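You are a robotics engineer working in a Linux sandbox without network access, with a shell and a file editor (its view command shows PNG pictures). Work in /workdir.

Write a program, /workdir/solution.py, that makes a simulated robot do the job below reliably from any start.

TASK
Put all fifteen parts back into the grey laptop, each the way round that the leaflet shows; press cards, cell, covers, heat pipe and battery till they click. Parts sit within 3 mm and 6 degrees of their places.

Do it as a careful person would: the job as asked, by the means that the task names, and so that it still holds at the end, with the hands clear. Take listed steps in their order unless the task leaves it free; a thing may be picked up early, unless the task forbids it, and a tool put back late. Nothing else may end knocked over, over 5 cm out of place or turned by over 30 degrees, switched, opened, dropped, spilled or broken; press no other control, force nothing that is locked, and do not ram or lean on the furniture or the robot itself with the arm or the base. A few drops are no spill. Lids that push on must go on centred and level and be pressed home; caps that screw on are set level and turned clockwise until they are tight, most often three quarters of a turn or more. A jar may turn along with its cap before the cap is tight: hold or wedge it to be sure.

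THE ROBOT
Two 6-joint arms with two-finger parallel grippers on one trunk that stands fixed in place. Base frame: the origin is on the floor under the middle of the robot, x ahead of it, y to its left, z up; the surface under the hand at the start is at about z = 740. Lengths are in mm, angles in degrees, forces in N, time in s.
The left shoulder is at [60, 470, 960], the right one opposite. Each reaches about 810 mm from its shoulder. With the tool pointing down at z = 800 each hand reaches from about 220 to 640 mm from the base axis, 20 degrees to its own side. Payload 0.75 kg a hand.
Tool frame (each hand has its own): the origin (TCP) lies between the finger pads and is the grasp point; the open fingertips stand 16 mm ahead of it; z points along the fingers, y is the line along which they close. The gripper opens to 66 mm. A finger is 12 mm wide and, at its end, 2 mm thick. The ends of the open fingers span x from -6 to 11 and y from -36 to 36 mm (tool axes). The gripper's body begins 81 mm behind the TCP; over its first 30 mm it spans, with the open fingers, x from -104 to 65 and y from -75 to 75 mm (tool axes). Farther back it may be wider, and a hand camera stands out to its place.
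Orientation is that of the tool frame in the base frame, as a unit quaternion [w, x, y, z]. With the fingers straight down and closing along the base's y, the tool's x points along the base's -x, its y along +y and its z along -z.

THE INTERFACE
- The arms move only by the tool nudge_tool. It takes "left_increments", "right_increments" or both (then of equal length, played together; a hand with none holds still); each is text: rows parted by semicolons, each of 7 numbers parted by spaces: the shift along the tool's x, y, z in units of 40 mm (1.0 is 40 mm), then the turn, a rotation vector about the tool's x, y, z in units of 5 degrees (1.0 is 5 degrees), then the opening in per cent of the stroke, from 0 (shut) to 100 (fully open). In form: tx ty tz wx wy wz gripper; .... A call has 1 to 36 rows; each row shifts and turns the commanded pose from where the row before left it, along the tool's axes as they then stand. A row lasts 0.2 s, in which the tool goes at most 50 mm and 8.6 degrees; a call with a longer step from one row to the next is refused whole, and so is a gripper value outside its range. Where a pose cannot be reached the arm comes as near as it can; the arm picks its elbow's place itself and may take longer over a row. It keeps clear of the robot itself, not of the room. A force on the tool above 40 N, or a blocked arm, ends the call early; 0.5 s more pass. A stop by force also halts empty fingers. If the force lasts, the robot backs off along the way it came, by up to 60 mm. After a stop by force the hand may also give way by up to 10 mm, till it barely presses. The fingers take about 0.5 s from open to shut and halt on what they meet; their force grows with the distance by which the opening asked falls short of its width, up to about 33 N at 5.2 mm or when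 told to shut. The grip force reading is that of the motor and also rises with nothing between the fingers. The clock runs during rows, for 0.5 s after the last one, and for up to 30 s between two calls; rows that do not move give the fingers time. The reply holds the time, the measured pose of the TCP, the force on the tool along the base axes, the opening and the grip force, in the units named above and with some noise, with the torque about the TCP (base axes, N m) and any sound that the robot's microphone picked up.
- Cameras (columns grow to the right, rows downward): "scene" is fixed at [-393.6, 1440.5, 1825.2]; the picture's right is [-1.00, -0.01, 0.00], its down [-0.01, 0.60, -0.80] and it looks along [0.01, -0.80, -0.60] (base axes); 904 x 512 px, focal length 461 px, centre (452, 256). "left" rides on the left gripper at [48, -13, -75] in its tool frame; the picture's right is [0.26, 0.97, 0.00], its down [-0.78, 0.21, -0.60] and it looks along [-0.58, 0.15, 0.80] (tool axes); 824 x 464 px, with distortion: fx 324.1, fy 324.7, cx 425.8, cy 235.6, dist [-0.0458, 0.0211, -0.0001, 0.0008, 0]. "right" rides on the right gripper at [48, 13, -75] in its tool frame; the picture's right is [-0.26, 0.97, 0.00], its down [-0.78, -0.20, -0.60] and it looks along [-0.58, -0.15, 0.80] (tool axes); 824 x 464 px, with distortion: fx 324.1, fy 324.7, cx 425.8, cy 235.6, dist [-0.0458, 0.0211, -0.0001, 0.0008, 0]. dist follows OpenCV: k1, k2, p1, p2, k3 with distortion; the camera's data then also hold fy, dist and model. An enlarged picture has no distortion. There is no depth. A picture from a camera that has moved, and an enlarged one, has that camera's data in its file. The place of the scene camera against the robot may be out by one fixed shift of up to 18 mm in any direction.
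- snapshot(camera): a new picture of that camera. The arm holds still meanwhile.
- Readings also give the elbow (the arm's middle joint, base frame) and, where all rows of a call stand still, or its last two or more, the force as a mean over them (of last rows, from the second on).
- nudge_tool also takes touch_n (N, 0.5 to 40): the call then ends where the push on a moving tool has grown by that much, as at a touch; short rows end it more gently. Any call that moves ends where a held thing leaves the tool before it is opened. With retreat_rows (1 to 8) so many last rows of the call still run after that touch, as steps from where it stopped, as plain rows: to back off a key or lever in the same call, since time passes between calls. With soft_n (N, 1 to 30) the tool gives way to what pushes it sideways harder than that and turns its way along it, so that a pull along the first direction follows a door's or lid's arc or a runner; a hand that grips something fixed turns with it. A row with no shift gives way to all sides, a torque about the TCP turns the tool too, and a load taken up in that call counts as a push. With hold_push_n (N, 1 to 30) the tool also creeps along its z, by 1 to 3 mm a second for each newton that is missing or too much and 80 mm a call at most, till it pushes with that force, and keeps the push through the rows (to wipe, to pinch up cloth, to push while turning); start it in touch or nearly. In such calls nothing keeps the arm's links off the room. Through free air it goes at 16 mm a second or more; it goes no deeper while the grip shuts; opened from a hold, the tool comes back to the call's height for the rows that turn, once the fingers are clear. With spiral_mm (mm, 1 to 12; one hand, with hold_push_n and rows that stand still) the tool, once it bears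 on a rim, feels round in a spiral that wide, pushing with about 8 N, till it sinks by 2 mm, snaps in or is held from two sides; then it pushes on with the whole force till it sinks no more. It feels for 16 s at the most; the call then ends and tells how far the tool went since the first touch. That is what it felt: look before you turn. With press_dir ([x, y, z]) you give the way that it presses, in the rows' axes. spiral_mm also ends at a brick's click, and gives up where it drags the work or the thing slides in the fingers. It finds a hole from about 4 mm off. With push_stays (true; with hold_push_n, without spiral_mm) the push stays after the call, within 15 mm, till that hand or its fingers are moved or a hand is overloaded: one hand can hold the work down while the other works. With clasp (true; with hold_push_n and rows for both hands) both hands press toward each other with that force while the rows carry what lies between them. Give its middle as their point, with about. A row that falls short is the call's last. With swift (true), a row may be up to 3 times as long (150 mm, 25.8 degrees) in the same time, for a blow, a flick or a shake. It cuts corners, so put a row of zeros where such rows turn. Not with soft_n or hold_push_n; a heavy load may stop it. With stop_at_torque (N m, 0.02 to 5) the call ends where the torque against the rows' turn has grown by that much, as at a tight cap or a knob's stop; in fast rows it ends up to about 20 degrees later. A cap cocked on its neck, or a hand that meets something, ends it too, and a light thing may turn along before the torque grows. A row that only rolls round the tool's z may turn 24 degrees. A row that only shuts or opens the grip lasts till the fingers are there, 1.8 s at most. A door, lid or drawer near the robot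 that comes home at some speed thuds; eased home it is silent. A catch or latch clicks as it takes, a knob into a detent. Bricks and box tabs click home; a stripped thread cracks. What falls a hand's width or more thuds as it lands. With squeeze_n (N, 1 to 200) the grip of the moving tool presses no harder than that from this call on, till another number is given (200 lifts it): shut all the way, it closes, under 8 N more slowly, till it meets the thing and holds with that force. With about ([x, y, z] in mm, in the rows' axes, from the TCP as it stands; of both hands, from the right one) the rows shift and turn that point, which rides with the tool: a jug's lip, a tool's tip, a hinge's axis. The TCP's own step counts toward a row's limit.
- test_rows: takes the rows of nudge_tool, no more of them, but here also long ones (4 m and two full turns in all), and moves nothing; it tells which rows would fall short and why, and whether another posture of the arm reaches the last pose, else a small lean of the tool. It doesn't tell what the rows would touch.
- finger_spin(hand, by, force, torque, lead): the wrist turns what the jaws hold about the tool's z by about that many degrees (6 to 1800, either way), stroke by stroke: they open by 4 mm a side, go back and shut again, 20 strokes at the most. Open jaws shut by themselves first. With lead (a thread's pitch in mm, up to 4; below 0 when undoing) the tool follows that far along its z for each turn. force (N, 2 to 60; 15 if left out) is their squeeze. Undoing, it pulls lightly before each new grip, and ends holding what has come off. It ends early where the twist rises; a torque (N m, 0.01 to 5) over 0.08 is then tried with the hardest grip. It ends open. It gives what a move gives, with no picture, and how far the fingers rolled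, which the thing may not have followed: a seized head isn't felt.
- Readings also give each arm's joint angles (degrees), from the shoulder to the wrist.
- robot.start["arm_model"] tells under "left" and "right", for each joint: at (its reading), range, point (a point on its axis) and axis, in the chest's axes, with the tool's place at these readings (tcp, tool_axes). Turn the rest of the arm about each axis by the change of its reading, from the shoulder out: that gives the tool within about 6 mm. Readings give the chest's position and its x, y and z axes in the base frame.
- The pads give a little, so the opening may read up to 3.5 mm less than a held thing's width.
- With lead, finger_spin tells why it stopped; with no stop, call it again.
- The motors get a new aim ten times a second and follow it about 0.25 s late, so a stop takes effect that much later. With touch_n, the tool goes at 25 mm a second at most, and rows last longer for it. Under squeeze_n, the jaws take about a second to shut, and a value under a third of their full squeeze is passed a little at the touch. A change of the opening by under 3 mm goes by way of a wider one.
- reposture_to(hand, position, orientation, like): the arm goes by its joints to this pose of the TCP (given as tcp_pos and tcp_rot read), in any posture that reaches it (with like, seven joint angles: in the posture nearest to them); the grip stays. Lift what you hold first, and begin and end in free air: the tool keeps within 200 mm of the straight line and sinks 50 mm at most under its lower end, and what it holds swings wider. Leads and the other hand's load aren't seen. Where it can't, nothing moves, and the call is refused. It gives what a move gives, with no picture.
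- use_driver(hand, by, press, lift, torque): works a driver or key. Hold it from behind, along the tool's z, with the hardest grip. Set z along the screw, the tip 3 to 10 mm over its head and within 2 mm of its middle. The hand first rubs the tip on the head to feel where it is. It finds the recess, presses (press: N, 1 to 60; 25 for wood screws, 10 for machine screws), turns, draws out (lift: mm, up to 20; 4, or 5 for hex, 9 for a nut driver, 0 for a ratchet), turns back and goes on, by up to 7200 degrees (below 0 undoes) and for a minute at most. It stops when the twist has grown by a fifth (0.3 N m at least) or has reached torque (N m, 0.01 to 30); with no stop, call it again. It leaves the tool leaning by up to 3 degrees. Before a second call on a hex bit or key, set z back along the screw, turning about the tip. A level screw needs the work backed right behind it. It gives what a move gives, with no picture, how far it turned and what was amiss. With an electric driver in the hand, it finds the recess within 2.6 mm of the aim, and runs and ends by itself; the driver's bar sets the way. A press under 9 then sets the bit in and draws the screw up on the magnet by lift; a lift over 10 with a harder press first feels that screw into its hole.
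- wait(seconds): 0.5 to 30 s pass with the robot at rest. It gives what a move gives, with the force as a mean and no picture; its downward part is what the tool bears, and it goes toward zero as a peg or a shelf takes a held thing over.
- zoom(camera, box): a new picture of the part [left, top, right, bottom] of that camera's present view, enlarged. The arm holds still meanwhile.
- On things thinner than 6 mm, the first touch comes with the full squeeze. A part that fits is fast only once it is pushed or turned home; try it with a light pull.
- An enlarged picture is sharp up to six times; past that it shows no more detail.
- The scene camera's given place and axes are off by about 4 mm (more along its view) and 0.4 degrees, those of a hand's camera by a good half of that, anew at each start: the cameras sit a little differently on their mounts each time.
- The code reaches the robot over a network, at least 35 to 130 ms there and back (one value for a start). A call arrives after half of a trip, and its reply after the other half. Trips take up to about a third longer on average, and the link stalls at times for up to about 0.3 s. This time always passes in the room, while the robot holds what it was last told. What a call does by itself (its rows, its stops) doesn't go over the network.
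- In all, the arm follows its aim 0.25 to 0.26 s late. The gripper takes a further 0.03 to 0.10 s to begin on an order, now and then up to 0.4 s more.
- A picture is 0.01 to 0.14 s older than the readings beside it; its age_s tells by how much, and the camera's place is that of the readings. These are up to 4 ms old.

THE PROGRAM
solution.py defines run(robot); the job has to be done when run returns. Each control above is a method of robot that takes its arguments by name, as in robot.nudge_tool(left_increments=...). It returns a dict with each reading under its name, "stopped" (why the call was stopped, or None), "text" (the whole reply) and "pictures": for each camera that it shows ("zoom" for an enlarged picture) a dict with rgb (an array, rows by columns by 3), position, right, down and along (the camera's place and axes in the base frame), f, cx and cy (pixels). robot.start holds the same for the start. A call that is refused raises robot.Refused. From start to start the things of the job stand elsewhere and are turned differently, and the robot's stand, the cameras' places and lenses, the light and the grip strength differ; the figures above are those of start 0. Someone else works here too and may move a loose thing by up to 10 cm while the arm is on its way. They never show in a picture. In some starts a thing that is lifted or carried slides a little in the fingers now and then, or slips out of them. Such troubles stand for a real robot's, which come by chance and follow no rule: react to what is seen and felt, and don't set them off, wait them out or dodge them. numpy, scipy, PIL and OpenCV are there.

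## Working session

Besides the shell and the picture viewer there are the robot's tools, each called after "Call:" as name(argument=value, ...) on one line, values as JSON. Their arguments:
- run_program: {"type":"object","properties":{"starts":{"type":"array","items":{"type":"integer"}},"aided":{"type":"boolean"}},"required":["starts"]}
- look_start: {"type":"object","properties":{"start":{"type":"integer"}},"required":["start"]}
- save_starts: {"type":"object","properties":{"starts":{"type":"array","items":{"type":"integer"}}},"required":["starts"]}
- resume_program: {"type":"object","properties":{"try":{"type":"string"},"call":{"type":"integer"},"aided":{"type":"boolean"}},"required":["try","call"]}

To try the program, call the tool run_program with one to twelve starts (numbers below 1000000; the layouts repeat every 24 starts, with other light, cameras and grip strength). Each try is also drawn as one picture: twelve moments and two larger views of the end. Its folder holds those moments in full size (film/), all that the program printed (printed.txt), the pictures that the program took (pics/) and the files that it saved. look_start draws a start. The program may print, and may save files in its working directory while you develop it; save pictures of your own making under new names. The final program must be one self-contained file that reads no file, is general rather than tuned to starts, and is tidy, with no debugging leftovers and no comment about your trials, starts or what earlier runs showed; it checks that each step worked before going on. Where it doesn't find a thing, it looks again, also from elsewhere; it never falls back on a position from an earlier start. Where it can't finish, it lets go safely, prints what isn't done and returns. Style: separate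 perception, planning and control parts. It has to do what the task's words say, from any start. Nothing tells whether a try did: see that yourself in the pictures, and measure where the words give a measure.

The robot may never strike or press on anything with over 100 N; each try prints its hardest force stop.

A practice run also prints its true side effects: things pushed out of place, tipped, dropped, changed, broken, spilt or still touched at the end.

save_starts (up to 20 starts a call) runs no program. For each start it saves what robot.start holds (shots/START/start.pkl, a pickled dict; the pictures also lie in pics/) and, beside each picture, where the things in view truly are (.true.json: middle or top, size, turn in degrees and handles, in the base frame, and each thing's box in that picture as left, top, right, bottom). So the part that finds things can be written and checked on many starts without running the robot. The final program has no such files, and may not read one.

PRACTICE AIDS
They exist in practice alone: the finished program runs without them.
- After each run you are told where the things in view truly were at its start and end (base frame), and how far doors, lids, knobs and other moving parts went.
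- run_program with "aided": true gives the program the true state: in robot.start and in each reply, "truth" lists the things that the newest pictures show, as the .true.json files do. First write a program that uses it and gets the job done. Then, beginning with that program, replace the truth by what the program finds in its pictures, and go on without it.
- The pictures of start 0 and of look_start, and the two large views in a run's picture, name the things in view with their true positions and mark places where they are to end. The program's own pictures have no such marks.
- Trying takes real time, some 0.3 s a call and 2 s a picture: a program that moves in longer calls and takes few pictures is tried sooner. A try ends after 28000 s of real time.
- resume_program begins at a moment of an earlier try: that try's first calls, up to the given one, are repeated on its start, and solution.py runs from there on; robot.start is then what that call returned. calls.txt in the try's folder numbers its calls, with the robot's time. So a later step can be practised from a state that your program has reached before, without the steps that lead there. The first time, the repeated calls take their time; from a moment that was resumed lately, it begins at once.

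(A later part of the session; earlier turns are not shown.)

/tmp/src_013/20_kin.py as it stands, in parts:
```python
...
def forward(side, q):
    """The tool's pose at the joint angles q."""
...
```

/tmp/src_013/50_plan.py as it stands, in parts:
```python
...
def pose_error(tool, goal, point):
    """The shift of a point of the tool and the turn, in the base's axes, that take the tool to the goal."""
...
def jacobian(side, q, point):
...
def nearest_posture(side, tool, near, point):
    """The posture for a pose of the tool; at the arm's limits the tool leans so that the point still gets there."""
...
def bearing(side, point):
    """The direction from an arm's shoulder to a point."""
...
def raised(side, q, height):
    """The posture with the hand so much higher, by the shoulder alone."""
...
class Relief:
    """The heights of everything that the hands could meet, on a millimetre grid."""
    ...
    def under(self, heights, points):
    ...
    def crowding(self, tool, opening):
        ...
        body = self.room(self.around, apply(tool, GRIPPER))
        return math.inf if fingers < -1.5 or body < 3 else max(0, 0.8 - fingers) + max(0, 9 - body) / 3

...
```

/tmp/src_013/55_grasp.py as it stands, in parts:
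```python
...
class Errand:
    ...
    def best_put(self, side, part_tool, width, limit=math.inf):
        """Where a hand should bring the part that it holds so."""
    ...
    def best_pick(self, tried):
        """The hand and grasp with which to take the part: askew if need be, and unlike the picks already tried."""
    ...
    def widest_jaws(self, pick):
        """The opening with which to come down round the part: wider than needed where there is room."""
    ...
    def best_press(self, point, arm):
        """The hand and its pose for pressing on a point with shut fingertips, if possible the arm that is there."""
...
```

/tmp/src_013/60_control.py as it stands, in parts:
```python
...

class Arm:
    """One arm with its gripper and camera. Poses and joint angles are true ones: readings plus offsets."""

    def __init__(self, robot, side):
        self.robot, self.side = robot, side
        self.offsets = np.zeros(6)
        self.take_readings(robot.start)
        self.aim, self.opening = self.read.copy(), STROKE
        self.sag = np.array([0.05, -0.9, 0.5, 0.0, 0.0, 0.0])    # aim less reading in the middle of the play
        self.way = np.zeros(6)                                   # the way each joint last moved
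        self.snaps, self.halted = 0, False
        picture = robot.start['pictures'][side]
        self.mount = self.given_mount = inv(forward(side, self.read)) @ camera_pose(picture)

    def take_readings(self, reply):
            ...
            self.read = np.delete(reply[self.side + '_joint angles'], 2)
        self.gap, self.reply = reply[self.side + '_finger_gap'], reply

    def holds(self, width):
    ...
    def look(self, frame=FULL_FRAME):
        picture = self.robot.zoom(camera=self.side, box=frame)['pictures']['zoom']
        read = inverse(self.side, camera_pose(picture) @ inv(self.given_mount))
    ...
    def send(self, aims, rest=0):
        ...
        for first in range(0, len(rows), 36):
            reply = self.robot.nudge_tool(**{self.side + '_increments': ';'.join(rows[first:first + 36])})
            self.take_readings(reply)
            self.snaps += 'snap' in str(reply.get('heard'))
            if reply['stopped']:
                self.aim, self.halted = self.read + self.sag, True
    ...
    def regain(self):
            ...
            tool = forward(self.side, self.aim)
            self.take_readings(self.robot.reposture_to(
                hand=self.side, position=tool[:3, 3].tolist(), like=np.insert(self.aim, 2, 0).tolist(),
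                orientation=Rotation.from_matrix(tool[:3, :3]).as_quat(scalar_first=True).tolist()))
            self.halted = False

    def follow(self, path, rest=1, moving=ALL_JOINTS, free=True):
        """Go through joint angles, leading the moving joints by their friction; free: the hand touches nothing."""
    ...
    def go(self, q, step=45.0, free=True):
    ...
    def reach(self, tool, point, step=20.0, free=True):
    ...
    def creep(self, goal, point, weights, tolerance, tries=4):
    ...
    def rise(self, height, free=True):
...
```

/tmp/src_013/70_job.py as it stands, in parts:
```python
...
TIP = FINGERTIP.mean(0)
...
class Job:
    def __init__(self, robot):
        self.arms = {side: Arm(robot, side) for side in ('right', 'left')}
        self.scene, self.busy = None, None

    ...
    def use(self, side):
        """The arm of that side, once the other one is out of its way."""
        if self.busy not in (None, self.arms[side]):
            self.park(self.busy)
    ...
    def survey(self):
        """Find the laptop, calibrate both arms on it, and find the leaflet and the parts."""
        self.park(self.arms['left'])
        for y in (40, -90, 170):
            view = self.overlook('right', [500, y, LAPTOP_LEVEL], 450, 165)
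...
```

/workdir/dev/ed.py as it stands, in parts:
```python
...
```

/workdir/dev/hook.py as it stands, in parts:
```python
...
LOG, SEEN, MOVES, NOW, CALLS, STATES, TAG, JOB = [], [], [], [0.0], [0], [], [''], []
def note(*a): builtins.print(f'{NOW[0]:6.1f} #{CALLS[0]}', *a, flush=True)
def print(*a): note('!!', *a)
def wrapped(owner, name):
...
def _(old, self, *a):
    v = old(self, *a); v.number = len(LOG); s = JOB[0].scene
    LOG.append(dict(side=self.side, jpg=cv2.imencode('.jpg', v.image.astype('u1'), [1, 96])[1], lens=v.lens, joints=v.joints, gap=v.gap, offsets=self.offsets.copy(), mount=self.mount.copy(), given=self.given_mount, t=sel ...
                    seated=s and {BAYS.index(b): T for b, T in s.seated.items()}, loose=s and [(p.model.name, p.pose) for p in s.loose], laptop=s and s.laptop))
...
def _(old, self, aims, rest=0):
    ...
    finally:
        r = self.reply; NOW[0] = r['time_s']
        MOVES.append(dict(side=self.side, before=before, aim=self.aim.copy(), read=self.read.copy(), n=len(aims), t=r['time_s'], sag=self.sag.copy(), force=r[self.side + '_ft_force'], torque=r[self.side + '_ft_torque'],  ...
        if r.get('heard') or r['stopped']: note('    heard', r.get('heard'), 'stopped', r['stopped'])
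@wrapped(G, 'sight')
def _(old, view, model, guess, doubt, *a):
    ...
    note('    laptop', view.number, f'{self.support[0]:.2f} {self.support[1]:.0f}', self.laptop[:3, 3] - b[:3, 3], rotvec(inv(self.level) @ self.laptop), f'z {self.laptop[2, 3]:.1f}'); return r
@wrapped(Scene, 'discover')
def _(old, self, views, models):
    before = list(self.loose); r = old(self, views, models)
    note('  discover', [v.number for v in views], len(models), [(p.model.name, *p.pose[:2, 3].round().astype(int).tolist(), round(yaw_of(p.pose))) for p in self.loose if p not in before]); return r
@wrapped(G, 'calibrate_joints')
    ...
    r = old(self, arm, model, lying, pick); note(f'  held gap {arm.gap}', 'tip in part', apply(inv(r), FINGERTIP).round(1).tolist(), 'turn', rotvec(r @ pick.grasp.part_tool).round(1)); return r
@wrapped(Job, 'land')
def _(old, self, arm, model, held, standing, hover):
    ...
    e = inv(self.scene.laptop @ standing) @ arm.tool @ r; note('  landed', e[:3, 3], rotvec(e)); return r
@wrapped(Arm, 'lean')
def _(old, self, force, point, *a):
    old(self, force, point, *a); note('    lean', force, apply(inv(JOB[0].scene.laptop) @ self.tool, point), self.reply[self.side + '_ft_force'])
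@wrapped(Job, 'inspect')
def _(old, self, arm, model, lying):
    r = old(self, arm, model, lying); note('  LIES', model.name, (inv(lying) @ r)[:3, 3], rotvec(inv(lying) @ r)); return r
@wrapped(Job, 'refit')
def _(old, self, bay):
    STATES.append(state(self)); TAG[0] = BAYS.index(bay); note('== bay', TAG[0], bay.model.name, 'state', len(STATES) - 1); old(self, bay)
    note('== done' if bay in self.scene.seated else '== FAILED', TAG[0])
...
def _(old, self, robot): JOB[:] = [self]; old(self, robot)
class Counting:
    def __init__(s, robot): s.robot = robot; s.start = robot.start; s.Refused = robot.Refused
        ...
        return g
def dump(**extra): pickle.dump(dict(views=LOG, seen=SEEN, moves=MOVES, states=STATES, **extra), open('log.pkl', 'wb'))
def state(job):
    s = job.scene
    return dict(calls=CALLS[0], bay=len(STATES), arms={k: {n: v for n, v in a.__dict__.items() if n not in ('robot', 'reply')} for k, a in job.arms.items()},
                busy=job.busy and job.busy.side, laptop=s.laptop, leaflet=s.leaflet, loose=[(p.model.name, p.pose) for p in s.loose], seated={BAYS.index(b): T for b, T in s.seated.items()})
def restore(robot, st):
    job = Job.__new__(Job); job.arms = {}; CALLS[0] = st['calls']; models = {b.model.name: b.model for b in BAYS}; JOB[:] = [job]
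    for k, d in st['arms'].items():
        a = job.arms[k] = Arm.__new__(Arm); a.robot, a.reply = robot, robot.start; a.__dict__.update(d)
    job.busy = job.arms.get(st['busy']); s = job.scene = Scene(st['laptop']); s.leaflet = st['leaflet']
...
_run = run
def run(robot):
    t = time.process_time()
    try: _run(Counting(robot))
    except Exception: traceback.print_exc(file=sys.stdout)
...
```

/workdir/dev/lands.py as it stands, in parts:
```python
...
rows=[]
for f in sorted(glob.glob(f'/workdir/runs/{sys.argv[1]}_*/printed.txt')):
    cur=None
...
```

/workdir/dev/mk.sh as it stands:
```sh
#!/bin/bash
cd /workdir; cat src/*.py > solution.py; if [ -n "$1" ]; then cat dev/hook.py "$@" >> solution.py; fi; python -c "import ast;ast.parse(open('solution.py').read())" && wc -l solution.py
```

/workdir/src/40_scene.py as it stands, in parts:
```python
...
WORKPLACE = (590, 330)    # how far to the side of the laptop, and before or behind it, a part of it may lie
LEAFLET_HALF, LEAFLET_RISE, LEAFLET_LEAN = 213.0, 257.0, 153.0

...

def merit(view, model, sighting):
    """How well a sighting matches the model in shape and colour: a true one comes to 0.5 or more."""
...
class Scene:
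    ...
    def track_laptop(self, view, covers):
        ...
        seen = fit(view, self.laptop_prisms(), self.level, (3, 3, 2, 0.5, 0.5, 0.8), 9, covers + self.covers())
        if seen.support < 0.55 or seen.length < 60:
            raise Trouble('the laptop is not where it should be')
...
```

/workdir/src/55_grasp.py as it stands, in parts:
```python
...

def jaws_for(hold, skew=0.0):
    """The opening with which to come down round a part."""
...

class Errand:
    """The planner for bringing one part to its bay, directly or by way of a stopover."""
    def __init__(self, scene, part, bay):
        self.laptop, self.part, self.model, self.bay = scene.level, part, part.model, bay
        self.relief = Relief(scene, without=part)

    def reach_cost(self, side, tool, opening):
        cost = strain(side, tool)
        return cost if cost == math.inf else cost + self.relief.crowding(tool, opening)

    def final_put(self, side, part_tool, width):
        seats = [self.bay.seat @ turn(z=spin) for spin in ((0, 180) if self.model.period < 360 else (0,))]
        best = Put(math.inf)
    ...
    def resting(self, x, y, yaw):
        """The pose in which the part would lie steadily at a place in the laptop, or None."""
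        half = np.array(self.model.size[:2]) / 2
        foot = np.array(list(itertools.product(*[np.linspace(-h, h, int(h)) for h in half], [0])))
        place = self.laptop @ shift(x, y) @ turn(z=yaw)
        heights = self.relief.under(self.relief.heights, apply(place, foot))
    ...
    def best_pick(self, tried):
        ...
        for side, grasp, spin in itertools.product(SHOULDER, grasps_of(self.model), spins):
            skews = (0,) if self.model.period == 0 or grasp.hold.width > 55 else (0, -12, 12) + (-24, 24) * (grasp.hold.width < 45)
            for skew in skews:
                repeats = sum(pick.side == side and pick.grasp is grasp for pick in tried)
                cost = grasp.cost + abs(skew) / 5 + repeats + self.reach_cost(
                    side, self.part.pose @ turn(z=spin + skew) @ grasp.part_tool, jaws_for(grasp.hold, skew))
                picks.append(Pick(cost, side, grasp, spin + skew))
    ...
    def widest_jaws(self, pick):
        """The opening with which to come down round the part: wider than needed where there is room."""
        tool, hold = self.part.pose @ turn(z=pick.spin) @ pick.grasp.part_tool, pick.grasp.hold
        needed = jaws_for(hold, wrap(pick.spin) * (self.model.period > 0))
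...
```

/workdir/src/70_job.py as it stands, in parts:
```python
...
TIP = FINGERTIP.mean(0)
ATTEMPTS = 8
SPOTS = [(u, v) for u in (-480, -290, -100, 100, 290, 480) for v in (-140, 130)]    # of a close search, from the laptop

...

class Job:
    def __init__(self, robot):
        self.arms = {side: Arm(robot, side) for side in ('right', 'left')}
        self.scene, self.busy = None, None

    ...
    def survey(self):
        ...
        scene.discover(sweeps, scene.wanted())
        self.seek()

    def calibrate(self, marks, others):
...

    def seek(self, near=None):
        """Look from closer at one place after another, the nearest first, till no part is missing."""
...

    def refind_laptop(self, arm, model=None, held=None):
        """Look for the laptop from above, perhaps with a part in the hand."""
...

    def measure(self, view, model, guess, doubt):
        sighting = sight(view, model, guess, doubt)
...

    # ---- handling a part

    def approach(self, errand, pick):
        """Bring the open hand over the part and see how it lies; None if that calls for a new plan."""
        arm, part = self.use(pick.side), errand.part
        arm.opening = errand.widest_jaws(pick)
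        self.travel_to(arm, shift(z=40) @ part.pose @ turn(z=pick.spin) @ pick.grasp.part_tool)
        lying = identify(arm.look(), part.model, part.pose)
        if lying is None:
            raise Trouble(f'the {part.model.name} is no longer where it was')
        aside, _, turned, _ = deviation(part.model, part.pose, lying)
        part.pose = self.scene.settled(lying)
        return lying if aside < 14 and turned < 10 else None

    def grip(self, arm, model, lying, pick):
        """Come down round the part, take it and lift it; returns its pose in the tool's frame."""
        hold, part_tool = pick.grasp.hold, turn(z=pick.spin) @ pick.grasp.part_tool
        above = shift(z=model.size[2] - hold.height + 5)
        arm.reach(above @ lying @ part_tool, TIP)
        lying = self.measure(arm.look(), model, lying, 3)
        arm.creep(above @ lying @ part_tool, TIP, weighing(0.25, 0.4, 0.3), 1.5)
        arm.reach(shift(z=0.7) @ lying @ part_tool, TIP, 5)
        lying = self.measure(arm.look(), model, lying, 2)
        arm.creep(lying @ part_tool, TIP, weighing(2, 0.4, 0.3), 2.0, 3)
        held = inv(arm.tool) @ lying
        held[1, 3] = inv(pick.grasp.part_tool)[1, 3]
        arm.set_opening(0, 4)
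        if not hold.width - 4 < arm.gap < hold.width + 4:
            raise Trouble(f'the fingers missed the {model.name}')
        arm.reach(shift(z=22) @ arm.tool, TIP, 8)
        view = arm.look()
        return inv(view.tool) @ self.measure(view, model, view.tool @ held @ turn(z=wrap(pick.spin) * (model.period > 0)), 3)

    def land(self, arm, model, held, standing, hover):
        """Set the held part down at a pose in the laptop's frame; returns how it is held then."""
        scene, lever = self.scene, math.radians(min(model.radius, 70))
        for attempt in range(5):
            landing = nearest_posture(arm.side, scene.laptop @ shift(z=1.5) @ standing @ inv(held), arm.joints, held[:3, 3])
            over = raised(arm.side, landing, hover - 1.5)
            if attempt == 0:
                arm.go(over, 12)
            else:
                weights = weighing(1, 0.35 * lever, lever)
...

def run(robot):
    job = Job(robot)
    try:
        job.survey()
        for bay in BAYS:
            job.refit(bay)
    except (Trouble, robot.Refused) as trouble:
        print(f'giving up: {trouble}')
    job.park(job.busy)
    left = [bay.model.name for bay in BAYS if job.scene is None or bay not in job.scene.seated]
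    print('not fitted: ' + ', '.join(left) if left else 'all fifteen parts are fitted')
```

```bash
cd /workdir && python - <<'EOF'
exec(open('/workdir/dev/ed.py').read())
p = 'src/60_control.py'
sub(p, '''class Arm:
    """One arm with its gripper and camera. Poses and joint angles are true ones: readings plus offsets."""

    def __init__(self, robot, side):
        self.robot, self.side = robot, side
        self.offsets = np.zeros(6)
        self.take_readings(robot.start)
''', '''class Link:
    """The way to the robot's controls. It listens for the catches: latched tells that one took and has not let go."""

    def __init__(self, robot):
        self.robot, self.latched = robot, False

    def call(self, control, **arguments):
        try:
            reply = getattr(self.robot, control)(**arguments)
        except self.robot.Refused as refusal:
            raise Trouble(f'refused: {refusal}') from refusal
        heard = str(reply.get('heard'))
        self.latched = (self.latched or 'snap' in heard) and 'pop' not in heard
        return reply


class Arm:
    """One arm with its gripper and camera. Poses and joint angles are true ones: readings plus offsets."""

    def __init__(self, link, side):
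        self.link, self.side = link, side
        self.offsets = np.zeros(6)
        self.take_readings(link.robot.start)
''')
sub(p, """        self.snaps, self.halted = 0, False
        picture = robot.start['pictures'][side]
""", """        self.halted = False
        picture = link.robot.start['pictures'][side]
""")
sub(p, "self.gap, self.reply = reply[self.side + '_finger_gap'], reply", "self.gap = reply[self.side + '_finger_gap']")
sub(p, "self.robot.zoom(camera=self.side, box=frame)", "self.link.call('zoom', camera=self.side, box=frame)")
sub(p, "reply = self.robot.nudge_tool(**{", "reply = self.link.call('nudge_tool', **{")
sub(p, "            self.snaps += 'snap' in str(reply.get('heard'))\n", "")
sub(p, """self.robot.reposture_to(
                hand=self.side,""", """self.link.call(
                'reposture_to', hand=self.side,""")

p = 'src/50_plan.py'
sub(p, "return math.inf if fingers < -1.5 or body < 3 else max(0, 0.8 - fingers) + max(0, 9 - body) / 3",
 "if fingers < -2.5 or body < 3:\n            return math.inf\n        return max(0, 0.8 - fingers) + 6 * max(0, -1 - fingers) + max(0, 9 - body) / 3")

p = 'src/55_grasp.py'
sub(p, """        self.relief = Relief(scene, without=part)
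""", """        self.relief = Relief(scene, without=part)
        foot = apply(part.pose, footprint(self.model))
        sunk = np.median(self.relief.under(self.relief.heights, foot) - foot[:, 2])
        self.start = shift(z=max(sunk, 0)) @ part.pose
""")
sub(p, "class Errand:", '''def footprint(model):
    return np.array(list(itertools.product(*[np.linspace(-size / 2, size / 2, size // 2) for size in model.size[:2]], [0])))


class Errand:''')
sub(p, """        half = np.array(self.model.size[:2]) / 2
        foot = np.array(list(itertools.product(*[np.linspace(-h, h, int(h)) for h in half], [0])))
""", """        half, foot = np.array(self.model.size[:2]) / 2, footprint(self.model)
""")
sub(p, "for spin in ((0, 180) if self.model.period < 360 else (0,))]", "for spin in np.arange(0, 360, self.model.period or 90)]")
sub(p, """            skews = (0,) if self.model.period == 0 or grasp.hold.width > 55 else (0, -12, 12) + (-24, 24) * (grasp.hold.width < 45)
            for skew in skews:
""", """            for skew in skews_for(self.model, grasp.hold):
""")
sub(p, "abs(skew) / 5 + repeats", "abs(skew) * max(self.model.radius, 40) / 200 + repeats")
sub(p, "side, self.part.pose @ turn(z=spin + skew)", "side, self.start @ turn(z=spin + skew)")
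sub(p, "tool, hold = self.part.pose @ turn", "tool, hold = self.start @ turn")
sub(p, "def jaws_for(", '''def skews_for(model, hold):
    """The angles by which the jaws may stand askew; they turn the part straight as they shut."""
    if model.period == 0 or model is HEAT_PIPE or hold.width > 55:
        return (0,)
    return (0, -12, 12, -24, 24) if hold.width < 45 else (0, -12, 12)


def jaws_for(''')

p = 'src/70_job.py'
sub(p, "        self.arms = {side: Arm(robot, side) for side in ('right', 'left')}\n", "        self.link = Link(robot)\n        self.arms = {side: Arm(self.link, side) for side in ('right', 'left')}\n")
sub(p, "        self.seek()\n", "        self.seek(scene.wanted(), self.busy.tool[:3, 3])\n")
between(p, "    def seek(", "    def refind_laptop", '''    def seek(self, models, near):
        """Look from closer at one place after another, the nearest first, till no part of these kinds is missing."""
        scene = self.scene
        spots = [np.r_[near[:2], BOARD]] + [apply(scene.level, [u, v, -5]) for u, v in SPOTS]
        for spot in sorted(spots, key=lambda spot: norm(spot[:2] - near[:2])):
            for side in sorted(self.arms, key=lambda side: norm(spot - SHOULDER[side]) - 150 * (self.arms[side] is self.busy)):
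                if not set(models) & set(scene.wanted()):
                    return
                if view := self.overlook(side, spot, 320, SENSE[side] * 85):
                    scene.discover([view], scene.wanted())
                    break

''')
between(p, "    def measure(", "    # ---- handling a part", '''    def measure(self, arm, model, guess, doubt):
        """The pose of a part that lies below the hand."""
        return trusted(model, sight(arm.look(), model, guess, doubt))

    def check_hold(self, arm, model, held):
        """Measure the part in the hand and the laptop below it in one picture; returns how the part is held."""
        view = arm.look()
        found = trusted(model, sight_held(view, model, held))
        self.scene.track_laptop(view, [(model, found)])
        return inv(view.tool) @ found

    def inspect(self, arm, model, lying):
        """Where a part that should lie so in the laptop truly lies, in the laptop's frame."""
        view = arm.look()
        found = trusted(model, sight(view, model, self.scene.laptop @ lying, 2.5))
        self.scene.track_laptop(view, [(model, found)])
        return inv(self.scene.laptop) @ found

''')
between(p, "    def approach(", None, '''    def approach(self, errand, pick):
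        """Bring the open hand over the part and see how it lies; None if that calls for a new plan."""
        arm, part = self.use(pick.side), errand.part
        arm.opening = errand.widest_jaws(pick)
        self.travel_to(arm, shift(z=40) @ errand.start @ turn(z=pick.spin) @ pick.grasp.part_tool)
        lying = identify(arm.look(), part.model, part.pose)
        if lying is None:
            raise Trouble(f'the {part.model.name} is no longer where it was')
        aside, _, turned, _ = deviation(part.model, part.pose, lying)
        part.pose = self.scene.settled(lying)
        return lying if aside < 14 and turned < 10 else None

    def grip(self, arm, model, lying, pick):
        """Come down round the part, take it and lift it; returns its pose in the tool's frame."""
        hold, part_tool = pick.grasp.hold, turn(z=pick.spin) @ pick.grasp.part_tool
        above = shift(z=model.size[2] - hold.height + 5)
        arm.reach(above @ lying @ part_tool, TIP)
        lying = self.measure(arm, model, lying, 2.5)
        arm.creep(above @ lying @ part_tool, TIP, weighing(0.25, 0.4, 0.3), 1.5)
        arm.reach(shift(z=0.7) @ lying @ part_tool, TIP, 5)
        lying = self.measure(arm, model, lying, 1.5)
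        arm.creep(lying @ part_tool, TIP, weighing(2, 0.4, 0.3), 2.0, 3)
        miss = inv(arm.tool) @ lying @ part_tool
        held = shift(miss[0, 3], 0, miss[2, 3]) @ turn(y=rotvec(miss)[1]) @ inv(pick.grasp.part_tool)
        arm.set_opening(0, 4)
        if not hold.width - 4 < arm.gap < hold.width + 4:
            raise Trouble(f'the fingers missed the {model.name}')
        arm.reach(shift(z=22) @ arm.tool, TIP, 8)
        view = arm.look()
        seen = sight_held(view, model, held)
        return inv(view.tool) @ seen.pose if backing(model, seen) > TRUSTED else held

    def land(self, arm, model, held, standing, entry):
        """Set the held part down at a pose in the laptop's frame; it is to be centred from entry mm above that."""
        scene, lever = self.scene, math.radians(min(model.radius, 80))

        def hovering():
            tool = scene.laptop @ shift(z=entry) @ standing @ inv(held)
            return raised(arm.side, nearest_posture(arm.side, tool, arm.joints, held[:3, 3]), HOVER)

        arm.go(hovering(), 12)
        held = self.check_hold(arm, model, held)
        for attempt in range(LANDINGS):
            if attempt:
                arm.rise(entry + HOVER + SINK)
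            weights = weighing(1, 0.35 * lever, lever)
            down = weights @ jacobian(arm.side, arm.joints, held[:3, 3])[:, 1]
            weights = (np.eye(6) - 0.8 * np.outer(down, down) / (down @ down)) @ weights
            arm.creep(forward(arm.side, hovering()), held[:3, 3], weights, 0.6, 8)
            arm.rise(-(inv(scene.laptop @ standing) @ arm.tool @ held)[2, 3] - SINK, free=False)
            if self.link.latched:
                return
            held = self.check_hold(arm, model, held)
            error = inv(scene.laptop @ standing) @ arm.tool @ held
            if np.abs(error[:2, 3]).max() + lever * deviation(model, np.eye(4), error)[2] < 1.6 + 0.3 * attempt:
                return

    def let_go(self, arm, width):
        arm.set_opening(width + 5)
        arm.reach(shift(z=25) @ arm.tool, TIP, 8)

    def carry(self, errand, arm, held, width):
        """Bring the held part over its bay or a stopover; returns which, and how the part is held by then."""
        model = errand.model
        for _ in range(3):
            put = errand.best_put(arm.side, inv(held), width)
            if put.lying is None:
                raise Trouble(f'the {model.name} cannot be set down as it is held')
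            self.travel_to(arm, shift(z=28) @ self.scene.laptop @ put.standing @ inv(held), [apply(held, corners_of(model))])
            before, held = held, self.check_hold(arm, model, held)
            if norm(pose_error(before, held, np.zeros(3))) < 4:
                break
        return put, held

    def deliver(self, errand, arm, held, width):
        """Set the held part down in its bay or at a stopover and let go of it; returns which."""
        model, bay = errand.model, errand.bay
        for left in (2, 1, 0):
            try:
                put, held = self.carry(errand, arm, held, width)
                self.link.latched = False
                entry = max(post.high for post in bay.guides) - bay.seat[2, 3] - 0.8 if put.final else 2
                self.land(arm, model, held, put.standing, entry)
                self.let_go(arm, width)
                return put
            except Trouble as trouble:
                if not arm.holds(width):
                    raise
                print(f'{model.name}: {trouble}')
                self.back_off(arm)
                if left and self.refind_laptop(arm, model, held):
                    errand = Errand(self.scene, errand.part, bay)
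        self.travel_to(arm, shift(z=25) @ errand.start @ inv(held), [apply(held, corners_of(model))])
        arm.reach(errand.start @ inv(held), TIP, 5, free=False)
        self.let_go(arm, width)
        raise Trouble(f'the {model.name} had to be put back')

    def press(self, errand, lying):
        """Press on the middle of a part with shut fingertips, harder and harder till it clicks."""
        scene = self.scene
        top = max(prism.high for prism in errand.model.prisms
                  if cv2.pointPolygonTest(prism.outline.astype(np.float32), (0, 0), True) > -4)
        side, tool = errand.best_press(apply(scene.level @ lying, [0, 0, top]), self.busy)
        arm, tool = self.use(side), scene.laptop @ inv(scene.level) @ tool
        arm.opening = 0
        self.travel_to(arm, shift(z=25) @ tool)
        over = raised(side, nearest_posture(side, tool, arm.joints, TIP), 6)
        arm.go(over, 10)
        arm.creep(forward(side, over), TIP, weighing(0.5, 0.1, 0.1), 1.5)
        try:
            arm.rise(tool[2, 3] - arm.tool[2, 3] - 2, free=False)
            for force in PRESSES:
                if not self.link.latched:
                    arm.lean(force, TIP)
            arm.lean(0, TIP, 0)
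        except Trouble as trouble:
            print(f'pressing the {errand.model.name}: {trouble}')
        self.back_off(arm)
        arm.set_opening(STROKE)

    # ---- one bay after another

    def fetch(self, part, bay, tried):
        """Move a part one stage toward its bay, and seat it if it gets there."""
        scene, model, errand = self.scene, part.model, Errand(self.scene, part, bay)
        pick = errand.best_pick(tried)
        if pick.side is None:
            raise Trouble(f'the {model.name} is out of reach')
        lying = self.approach(errand, pick)
        if lying is None:
            return
        tried.append(pick)
        held = self.grip(self.busy, model, lying, pick)
        scene.loose.remove(part)
        put = self.deliver(errand, self.busy, held, pick.grasp.hold.width)
        lying = self.inspect(self.busy, model, put.lying)
        for _ in range(2):
            aside, _, turned, _ = deviation(model, bay.seat, lying)
            if bay.clicks and not self.link.latched and aside < 3 and turned < 6:
                self.press(errand, lying)
                lying = self.inspect(self.busy, model, put.lying)
        aside, high, turned, tilt = deviation(model, bay.seat, lying)
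        if (self.link.latched if bay.clicks else high < 2.2 and tilt < 3) and aside < 2.4 and turned < 4.5:
            scene.seated[bay] = shift(*lying[:2, 3], bay.seat[2, 3]) @ turn(z=yaw_of(lying))
        else:
            part.pose = scene.level @ lying
            scene.loose.append(part)

    def refit(self, bay):
        """Try to fill a bay."""
        scene, tried, near = self.scene, [], self.scene.laptop[:3, 3]
        for _ in range(ATTEMPTS):
            if bay in scene.seated:
                return
            self.seek([bay.model], near)
            parts = [part for part in scene.loose if part.model is bay.model]
            if not parts:
                return print(f'no {bay.model.name} is in sight')
            part = max(parts, key=lambda part: 1e3 * scene.in_laptop(part.pose[:3, 3])
                       + np.sign(bay.seat[0, 3]) * apply(inv(scene.laptop), part.pose[:3, 3])[0])
            try:
                self.fetch(part, bay, tried)
            except Trouble as trouble:
                print(f'{bay.model.name}: {trouble}')
                near = part.pose[:3, 3] if part in scene.loose else apply(self.busy.tool, TIP)
                scene.loose = [other for other in scene.loose if other is not part]
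                self.free_hand(self.busy)

    def free_hand(self, arm):
        if arm.opening == 0:
            arm.set_opening(arm.gap + 8)
        self.back_off(arm)
        arm.opening = STROKE

    def refit_all(self):
        """Fill the bays in their order, none before those beneath it; what is left gets a second turn."""
        for bay in BAYS * 2:
            if all(lower in self.scene.seated for lower in beneath(bay)):
                self.refit(bay)


def run(robot):
    job = Job(robot)
    for step in (job.survey, job.refit_all, job.withdraw):
        try:
            step()
        except Trouble as trouble:
            print(f'giving up: {trouble}')
    left = [bay.model.name for bay in BAYS if job.scene is None or bay not in job.scene.seated]
    print('not fitted: ' + ', '.join(left) if left else 'all fifteen parts are fitted')
''')
between(p, "def run(robot):", None, '''def run(robot):
    job = Job(robot)
    try:
        job.survey()
        job.refit_all()
    except Trouble as trouble:
        print(f'giving up: {trouble}')
    try:
        job.free_hand(job.busy)
        job.park(job.busy)
    except Trouble as trouble:
        print(f'withdrawing: {trouble}')
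    left = [bay.model.name for bay in BAYS if job.scene is None or bay not in job.scene.seated]
    print('not fitted: ' + ', '.join(left) if left else 'all fifteen parts are fitted')
''')
sub(p, "ATTEMPTS = 8\n", """ATTEMPTS, LANDINGS = 7, 5
HOVER, SINK = 4.5, 1.5     # how far above its guides a part is lined up, and how far below its seat it is sent
PRESSES = (6, 12, 17)      # N
""")
sub(p, "class Job:", '''def beneath(bay):
    """The bays whose parts this one's covers."""
    return [lower for lower in BAYS[:BAYS.index(bay)] if overlap(Part(lower.model, lower.seat), Part(bay.model, bay.seat))]


class Job:''')
between(p, "    def refind_laptop", "    def measure(", '''    def refind_laptop(self, arm, model, held):
        """Look for the laptop from above with a part in the hand; tells whether it was found."""
        scene, load = self.scene, [apply(held, corners_of(model))]
        for u in (0, -90, 90):
            target = apply(scene.level, [u, -20, 0])
            if view := self.overlook(arm.side, target, 380, bearing(arm.side, target) - SENSE[arm.side] * 90, load):
                covers = scene.covers() + [(model, view.tool @ held)]
                seen = find_laptop(view, scene.level, scene.laptop_prisms(), (130, 130), 30, covers)
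                if seen.support > TRUSTED:
                    scene.laptop = seen.pose
                    return True
        return False

''')
p = 'src/40_scene.py'
sub(p, "LEAFLET_HALF, LEAFLET_RISE", "TRUSTED = 0.55            # the share of its edges from which a thing counts as seen\nLEAFLET_HALF, LEAFLET_RISE")
sub(p, "if seen.support < 0.55 or", "if seen.support < TRUSTED or")
sub(p, "def merit(", '''def trusted(model, sighting):
    if backing(model, sighting) < TRUSTED:
        raise Trouble(f'the {model.name} is not where it should be')
    return sighting.pose


def merit(''')

# ---- hook
p = 'dev/hook.py'
sub(p, "def note(*a): builtins.print(f'{NOW[0]:6.1f} #{CALLS[0]}', *a, flush=True)\ndef print(*a): note('!!', *a)",
 "NOTES, REPLY = open('notes.txt', 'w'), [None]\ndef note(*a): builtins.print(f'{NOW[0]:6.1f} #{CALLS[0]}', *a, flush=True, file=NOTES)\ndef print(*a): note('!!', *a); builtins.print(f'{NOW[0]:.0f}', str(a[0])[:110])")
sub(p, "t=self.reply['time_s']", "t=NOW[0]")
sub(p, "r = self.reply; NOW[0] = r['time_s']", "r = REPLY[0] or self.link.robot.start")
sub(p, "        if r.get('heard') or r['stopped']: note('    heard', r.get('heard'), 'stopped', r['stopped'])\n", '''@wrapped(Link, 'call')
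def _(old, self, control, **k):
    CALLS[0] += 1; r = old(self, control, **k); NOW[0] = r.get('time_s', NOW[0])
    if control != 'zoom': REPLY[0] = r
    if r.get('heard') or r.get('stopped'): note('    heard', r.get('heard'), 'stopped', r.get('stopped'), control)
    return r
''')
between(p, "@wrapped(G, 'sight')", "@wrapped(Scene, 'discover')", '''def seen(kind, view, model, guess, s):
    SEEN.append((view.number, model.name, s.pose, guess, s.support))
    note('    ' + kind, view.number, f'{s.support:.2f} {s.length:.0f}', s.pose[:3, 3] - guess[:3, 3], rotvec(inv(guess) @ s.pose), 'at', s.pose[:3, 3].round(1), f'tilt {tilt_of(s.pose):.1f}'); return s
@wrapped(G, 'sight')
def _(old, view, model, guess, doubt): return seen('sight', view, model, guess, old(view, model, guess, doubt))
@wrapped(G, 'sight_held')
def _(old, view, model, held): return seen('inhand', view, model, view.tool @ held, old(view, model, held))
LAST = [None]
@wrapped(G, 'fit')
def _(old, *a): LAST[0] = old(*a); return LAST[0]
@wrapped(Scene, 'track_laptop')
def _(old, self, view, *a):
    b = self.laptop
    try: old(self, view, *a)
    finally:
        s = LAST[0]; SEEN.append((view.number, 'laptop', s.pose, b, s.support))
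        note('    laptop', view.number, f'{s.support:.2f} {s.length:.0f}', s.pose[:3, 3] - b[:3, 3], rotvec(inv(self.level) @ s.pose), f'z {s.pose[2, 3]:.1f}')
''')
sub(p, "round(yaw_of(p.pose))) for p in self.loose if p not in before]); return r", "round(yaw_of(p.pose))) for p in self.loose if p not in before], 'missing', [m.name for m in self.wanted()]); return r")
between(p, "@wrapped(Job, 'land')", "@wrapped(Arm, 'lean')", '''LAND = [None, None]
@wrapped(Job, 'land')
def _(old, self, arm, model, held, standing, entry):
    note('  land at', standing[:3, 3], round(tilt_of(standing))); LAND[:] = standing, held
    try: old(self, arm, model, held, standing, entry)
    finally: LAND[0] = None
    e = inv(self.scene.laptop @ standing) @ arm.tool @ LAND[1]; note('  landed', e[:3, 3], rotvec(e), 'latched' * self.link.latched)
@wrapped(Job, 'check_hold')
def _(old, self, arm, model, held):
    r = LAND[1] = old(self, arm, model, held)
    if LAND[0] is not None: e = inv(self.scene.laptop @ LAND[0]) @ arm.tool @ r; note('    off', e[:3, 3], rotvec(e))
    return r
''')
sub(p, "self.reply[self.side + '_ft_force'])", "REPLY[0][self.side + '_ft_force'])")
sub(p, "rotvec(inv(lying) @ r)); return r", "rotvec(inv(lying) @ r), 'latched' * self.link.latched); return r")
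sub(p, "    STATES.append(state(self));", "    if bay in self.scene.seated: return\n    STATES.append(state(self));")
between(p, "class Counting:", "def dump(", "")
sub(p, "bay=len(STATES)", "bay=len(STATES)")
sub(p, "if n not in ('robot', 'reply')}", "if n != 'link'}")
sub(p, "job.arms = {}; CALLS", "job.arms = {}; job.link = Link(robot); CALLS")
sub(p, "a.robot, a.reply = robot, robot.start; a.__dict__.update(d)", "a.link = job.link; a.__dict__.update(d)")
sub(p, "try: _run(Counting(robot))", "try: _run(robot)")
sub('dev/lands.py', "printed.txt", "notes.txt")
EOF
dev/mk.sh /dev/null; sed -n '/^def beneath/,/^class Job/p' solution.py | head -5; export OMP_NUM_THREADS=1; cat /tmp/pl.py; python - <<'EOF'
exec(open('/workdir/dev/lib.py').read())
for b in BAYS: print(b.model.name, [l.model.name for l in beneath(b)])
EOF
```

```text
1731 solution.py
def beneath(bay):
    """The bays whose parts this one's covers."""
    return [lower for lower in BAYS[:BAYS.index(bay)] if overlap(Part(lower.model, lower.seat), Part(bay.model, bay.seat))]


exec(open('/workdir/dev/lib.py').read())
laps=pickle.load(open('dev/laps.pkl','rb'))
LEAF={0:(30,178),16:(81,229),4:(-90,232),18:(-15,187),2:(-95,215),13:(-45,220)}
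def pitch_of(g): return np.degrees(np.arcsin(g.part_tool[2,0]))
for s in map(int,sys.argv[1:]):
    L=shift(round((laps[s][0,3]-497)/50)*50+497,round((laps[s][1,3]-30)/50)*50+30,750)@turn(z=-90)
    sc=Scene(L); sc.leaflet=L@shift(*LEAF.get(s,(40,235)),-10); sc.loose=[Part(m,T) for m,T,t in true_parts(s)]; line=[]; t0=time.time()
    for b in BAYS:
        ps=[p for p in sc.loose if p.model is b.model]
        if not ps: line.append(b.model.name[:4]+' ?'); continue
        side=np.sign(-b.seat[0,3]); p=max(ps,key=lambda p:side*p.pose[1,3]); nm=b.model.name.split()[-1][:4] if 'heat' in b.model.name else b.model.name[:4]; w=nm+' '
        for leg in range(3):
            E=Errand(sc,p,b); k=E.best_pick()
            if k.side is None: w=w.upper()+'XX'; break
            put=E.best_put(k.side,k.grasp.part_tool,k.grasp.hold.width)
            w+=f'{k.side[0]}{pitch_of(k.grasp):.0f}'+(f'w{k.grasp.hold.width}' if k.grasp.hold is not p.model.holds[0] else '')+(f's{k.spin}' if k.spin and p.model.period else '')+(f'/T{tilt_of(put.standing):.0f}' if tilt_of(put.standing)>1 else '')
            if put.final: break
            w+='>%.0f,%.0f,%.0f>'%(*put.lying[:2,3],yaw_of(put.lying)); p.pose=L@put.lying
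        line.append(w); sc.loose.remove(p); sc.seated[b]=b.seat
    print(s,L[:2,3].astype(int),' | '.join(w for w in line if len(w)>8),'%.0fs'%(time.time()-t0),flush=True)
speaker []
speaker []
touchpad []
fan []
fan []
memory module []
memory module []
port board []
wireless card []
clock cell []
drive card []
shield ['memory module', 'memory module']
heat spreader ['drive card']
heat pipe ['fan', 'fan']
battery ['touchpad']
```

```bash
cd /workdir && python - <<'EOF'
exec(open('/workdir/dev/ed.py').read())
p = 'src/70_job.py'
sub(p, "self.scene, self.busy = None, None", "self.scene, self.busy = None, self.arms['left']")
sub(p, "if self.busy not in (None, self.arms[side]):", "if self.busy is not self.arms[side]:")
sub(p, "        self.park(self.arms['left'])\n", "")
EOF
cat > dev/lint.py <<'EOF'
"undefined and unused global names, unknown attributes"
import ast, builtins, symtable, sys, re
src = open('/workdir/solution.py').read(); top = symtable.symtable(src, 'x', 'exec'); defined = {s.get_name() for s in top.get_symbols() if s.is_assigned() or s.is_imported() or s.is_namespace()}
used = set()
def walk(t):
    for s in t.get_symbols():
        if s.is_referenced() and (s.is_global() or t is top):
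            used.add(s.get_name())
            if s.get_name() not in defined and not hasattr(builtins, s.get_name()): print('undefined', s.get_name(), t.get_name())
        if t.get_type() == 'function' and s.is_local() and not s.is_referenced() and s.get_name()[0] not in '_.' and not any(c.lookup(s.get_name()).is_free() for c in t.get_children() if s.get_name() in c.get_identifiers()): print('unused local', s.get_name(), t.get_name())
    for c in t.get_children(): walk(c)
walk(top); print('unused', defined - used)
tree = ast.parse(src)
for c in [n for n in ast.walk(tree) if isinstance(n, ast.ClassDef)]:
    for f in c.body:
        if isinstance(f, ast.FunctionDef) and not f.name.startswith('__') and not re.search(r'\.' + f.name + r'\b', src): print('unused method', c.name, f.name)
known = {n.name for n in ast.walk(tree) if isinstance(n, ast.FunctionDef)} | {n.attr for n in ast.walk(tree) if isinstance(n, ast.Attribute) and isinstance(n.ctx, ast.Store)} | {n.id for n in ast.walk(tree) if isinstance(n, ast.Name) and isinstance(n.ctx, ast.Store)}
print('unknown attrs', {n.attr for n in ast.walk(tree) if isinstance(n, ast.Attribute) and isinstance(n.value, ast.Name) and n.value.id in ('self', 'arm', 'scene', 'job', 'errand', 'bay', 'pick', 'put', 'part', 'model', 'view') and n.attr not in known})
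print('long lines', [k + 1 for k, l in enumerate(src.split('\n')) if len(l) > 125])
EOF
dev/mk.sh; python dev/lint.py; sed -i 's/E.best_pick()/E.best_pick([])/' /tmp/pl.py; export OMP_NUM_THREADS=1; python /tmp/pl.py 4 6 & python /tmp/pl.py 22 23; wait; dev/mk.sh /dev/null
```

```text
1617 solution.py
unused local low strip
unused local high strip
unused local colour strip
unused local out strip
unused local x corner_guides
unused local y corner_guides
unused local half_x corner_guides
unused local half_y corner_guides
unused local length corner_guides
unused local top corner_guides
unused local gap finger_pieces
unused local offsets misses
unused local laptop misses
unused local guess identify
unused local self wanted
unused local side jacobian
unused local q jacobian
unused local point jacobian
unused local side spaced
unused local without __init__
unused local tool widest_jaws
unused local self back_off
unused local self measure
unused local self let_go
unused {'run', 'BLUE'}
unknown attrs set()
long lines [183, 744, 1383]
22 [447 -20] pipe r14w10 11s
4 [597  30] spea l32s-24 | fan l32w54 | fan r27/T30 | memo r32/T30 | port r32w44>137,-72,0>r27s-24 | wire l32/T25 | shie r21>137,-72,60>l35/T15 16s
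6 [447  80] memo r32>0,29,120>l14 10s
23 [547  30] spea l38w62 | fan l14w54 | memo r38/T10 | wire l35/T5 | shie r14>137,-72,45>l32 | pipe l27w10/T20 16s
1730 solution.py
```

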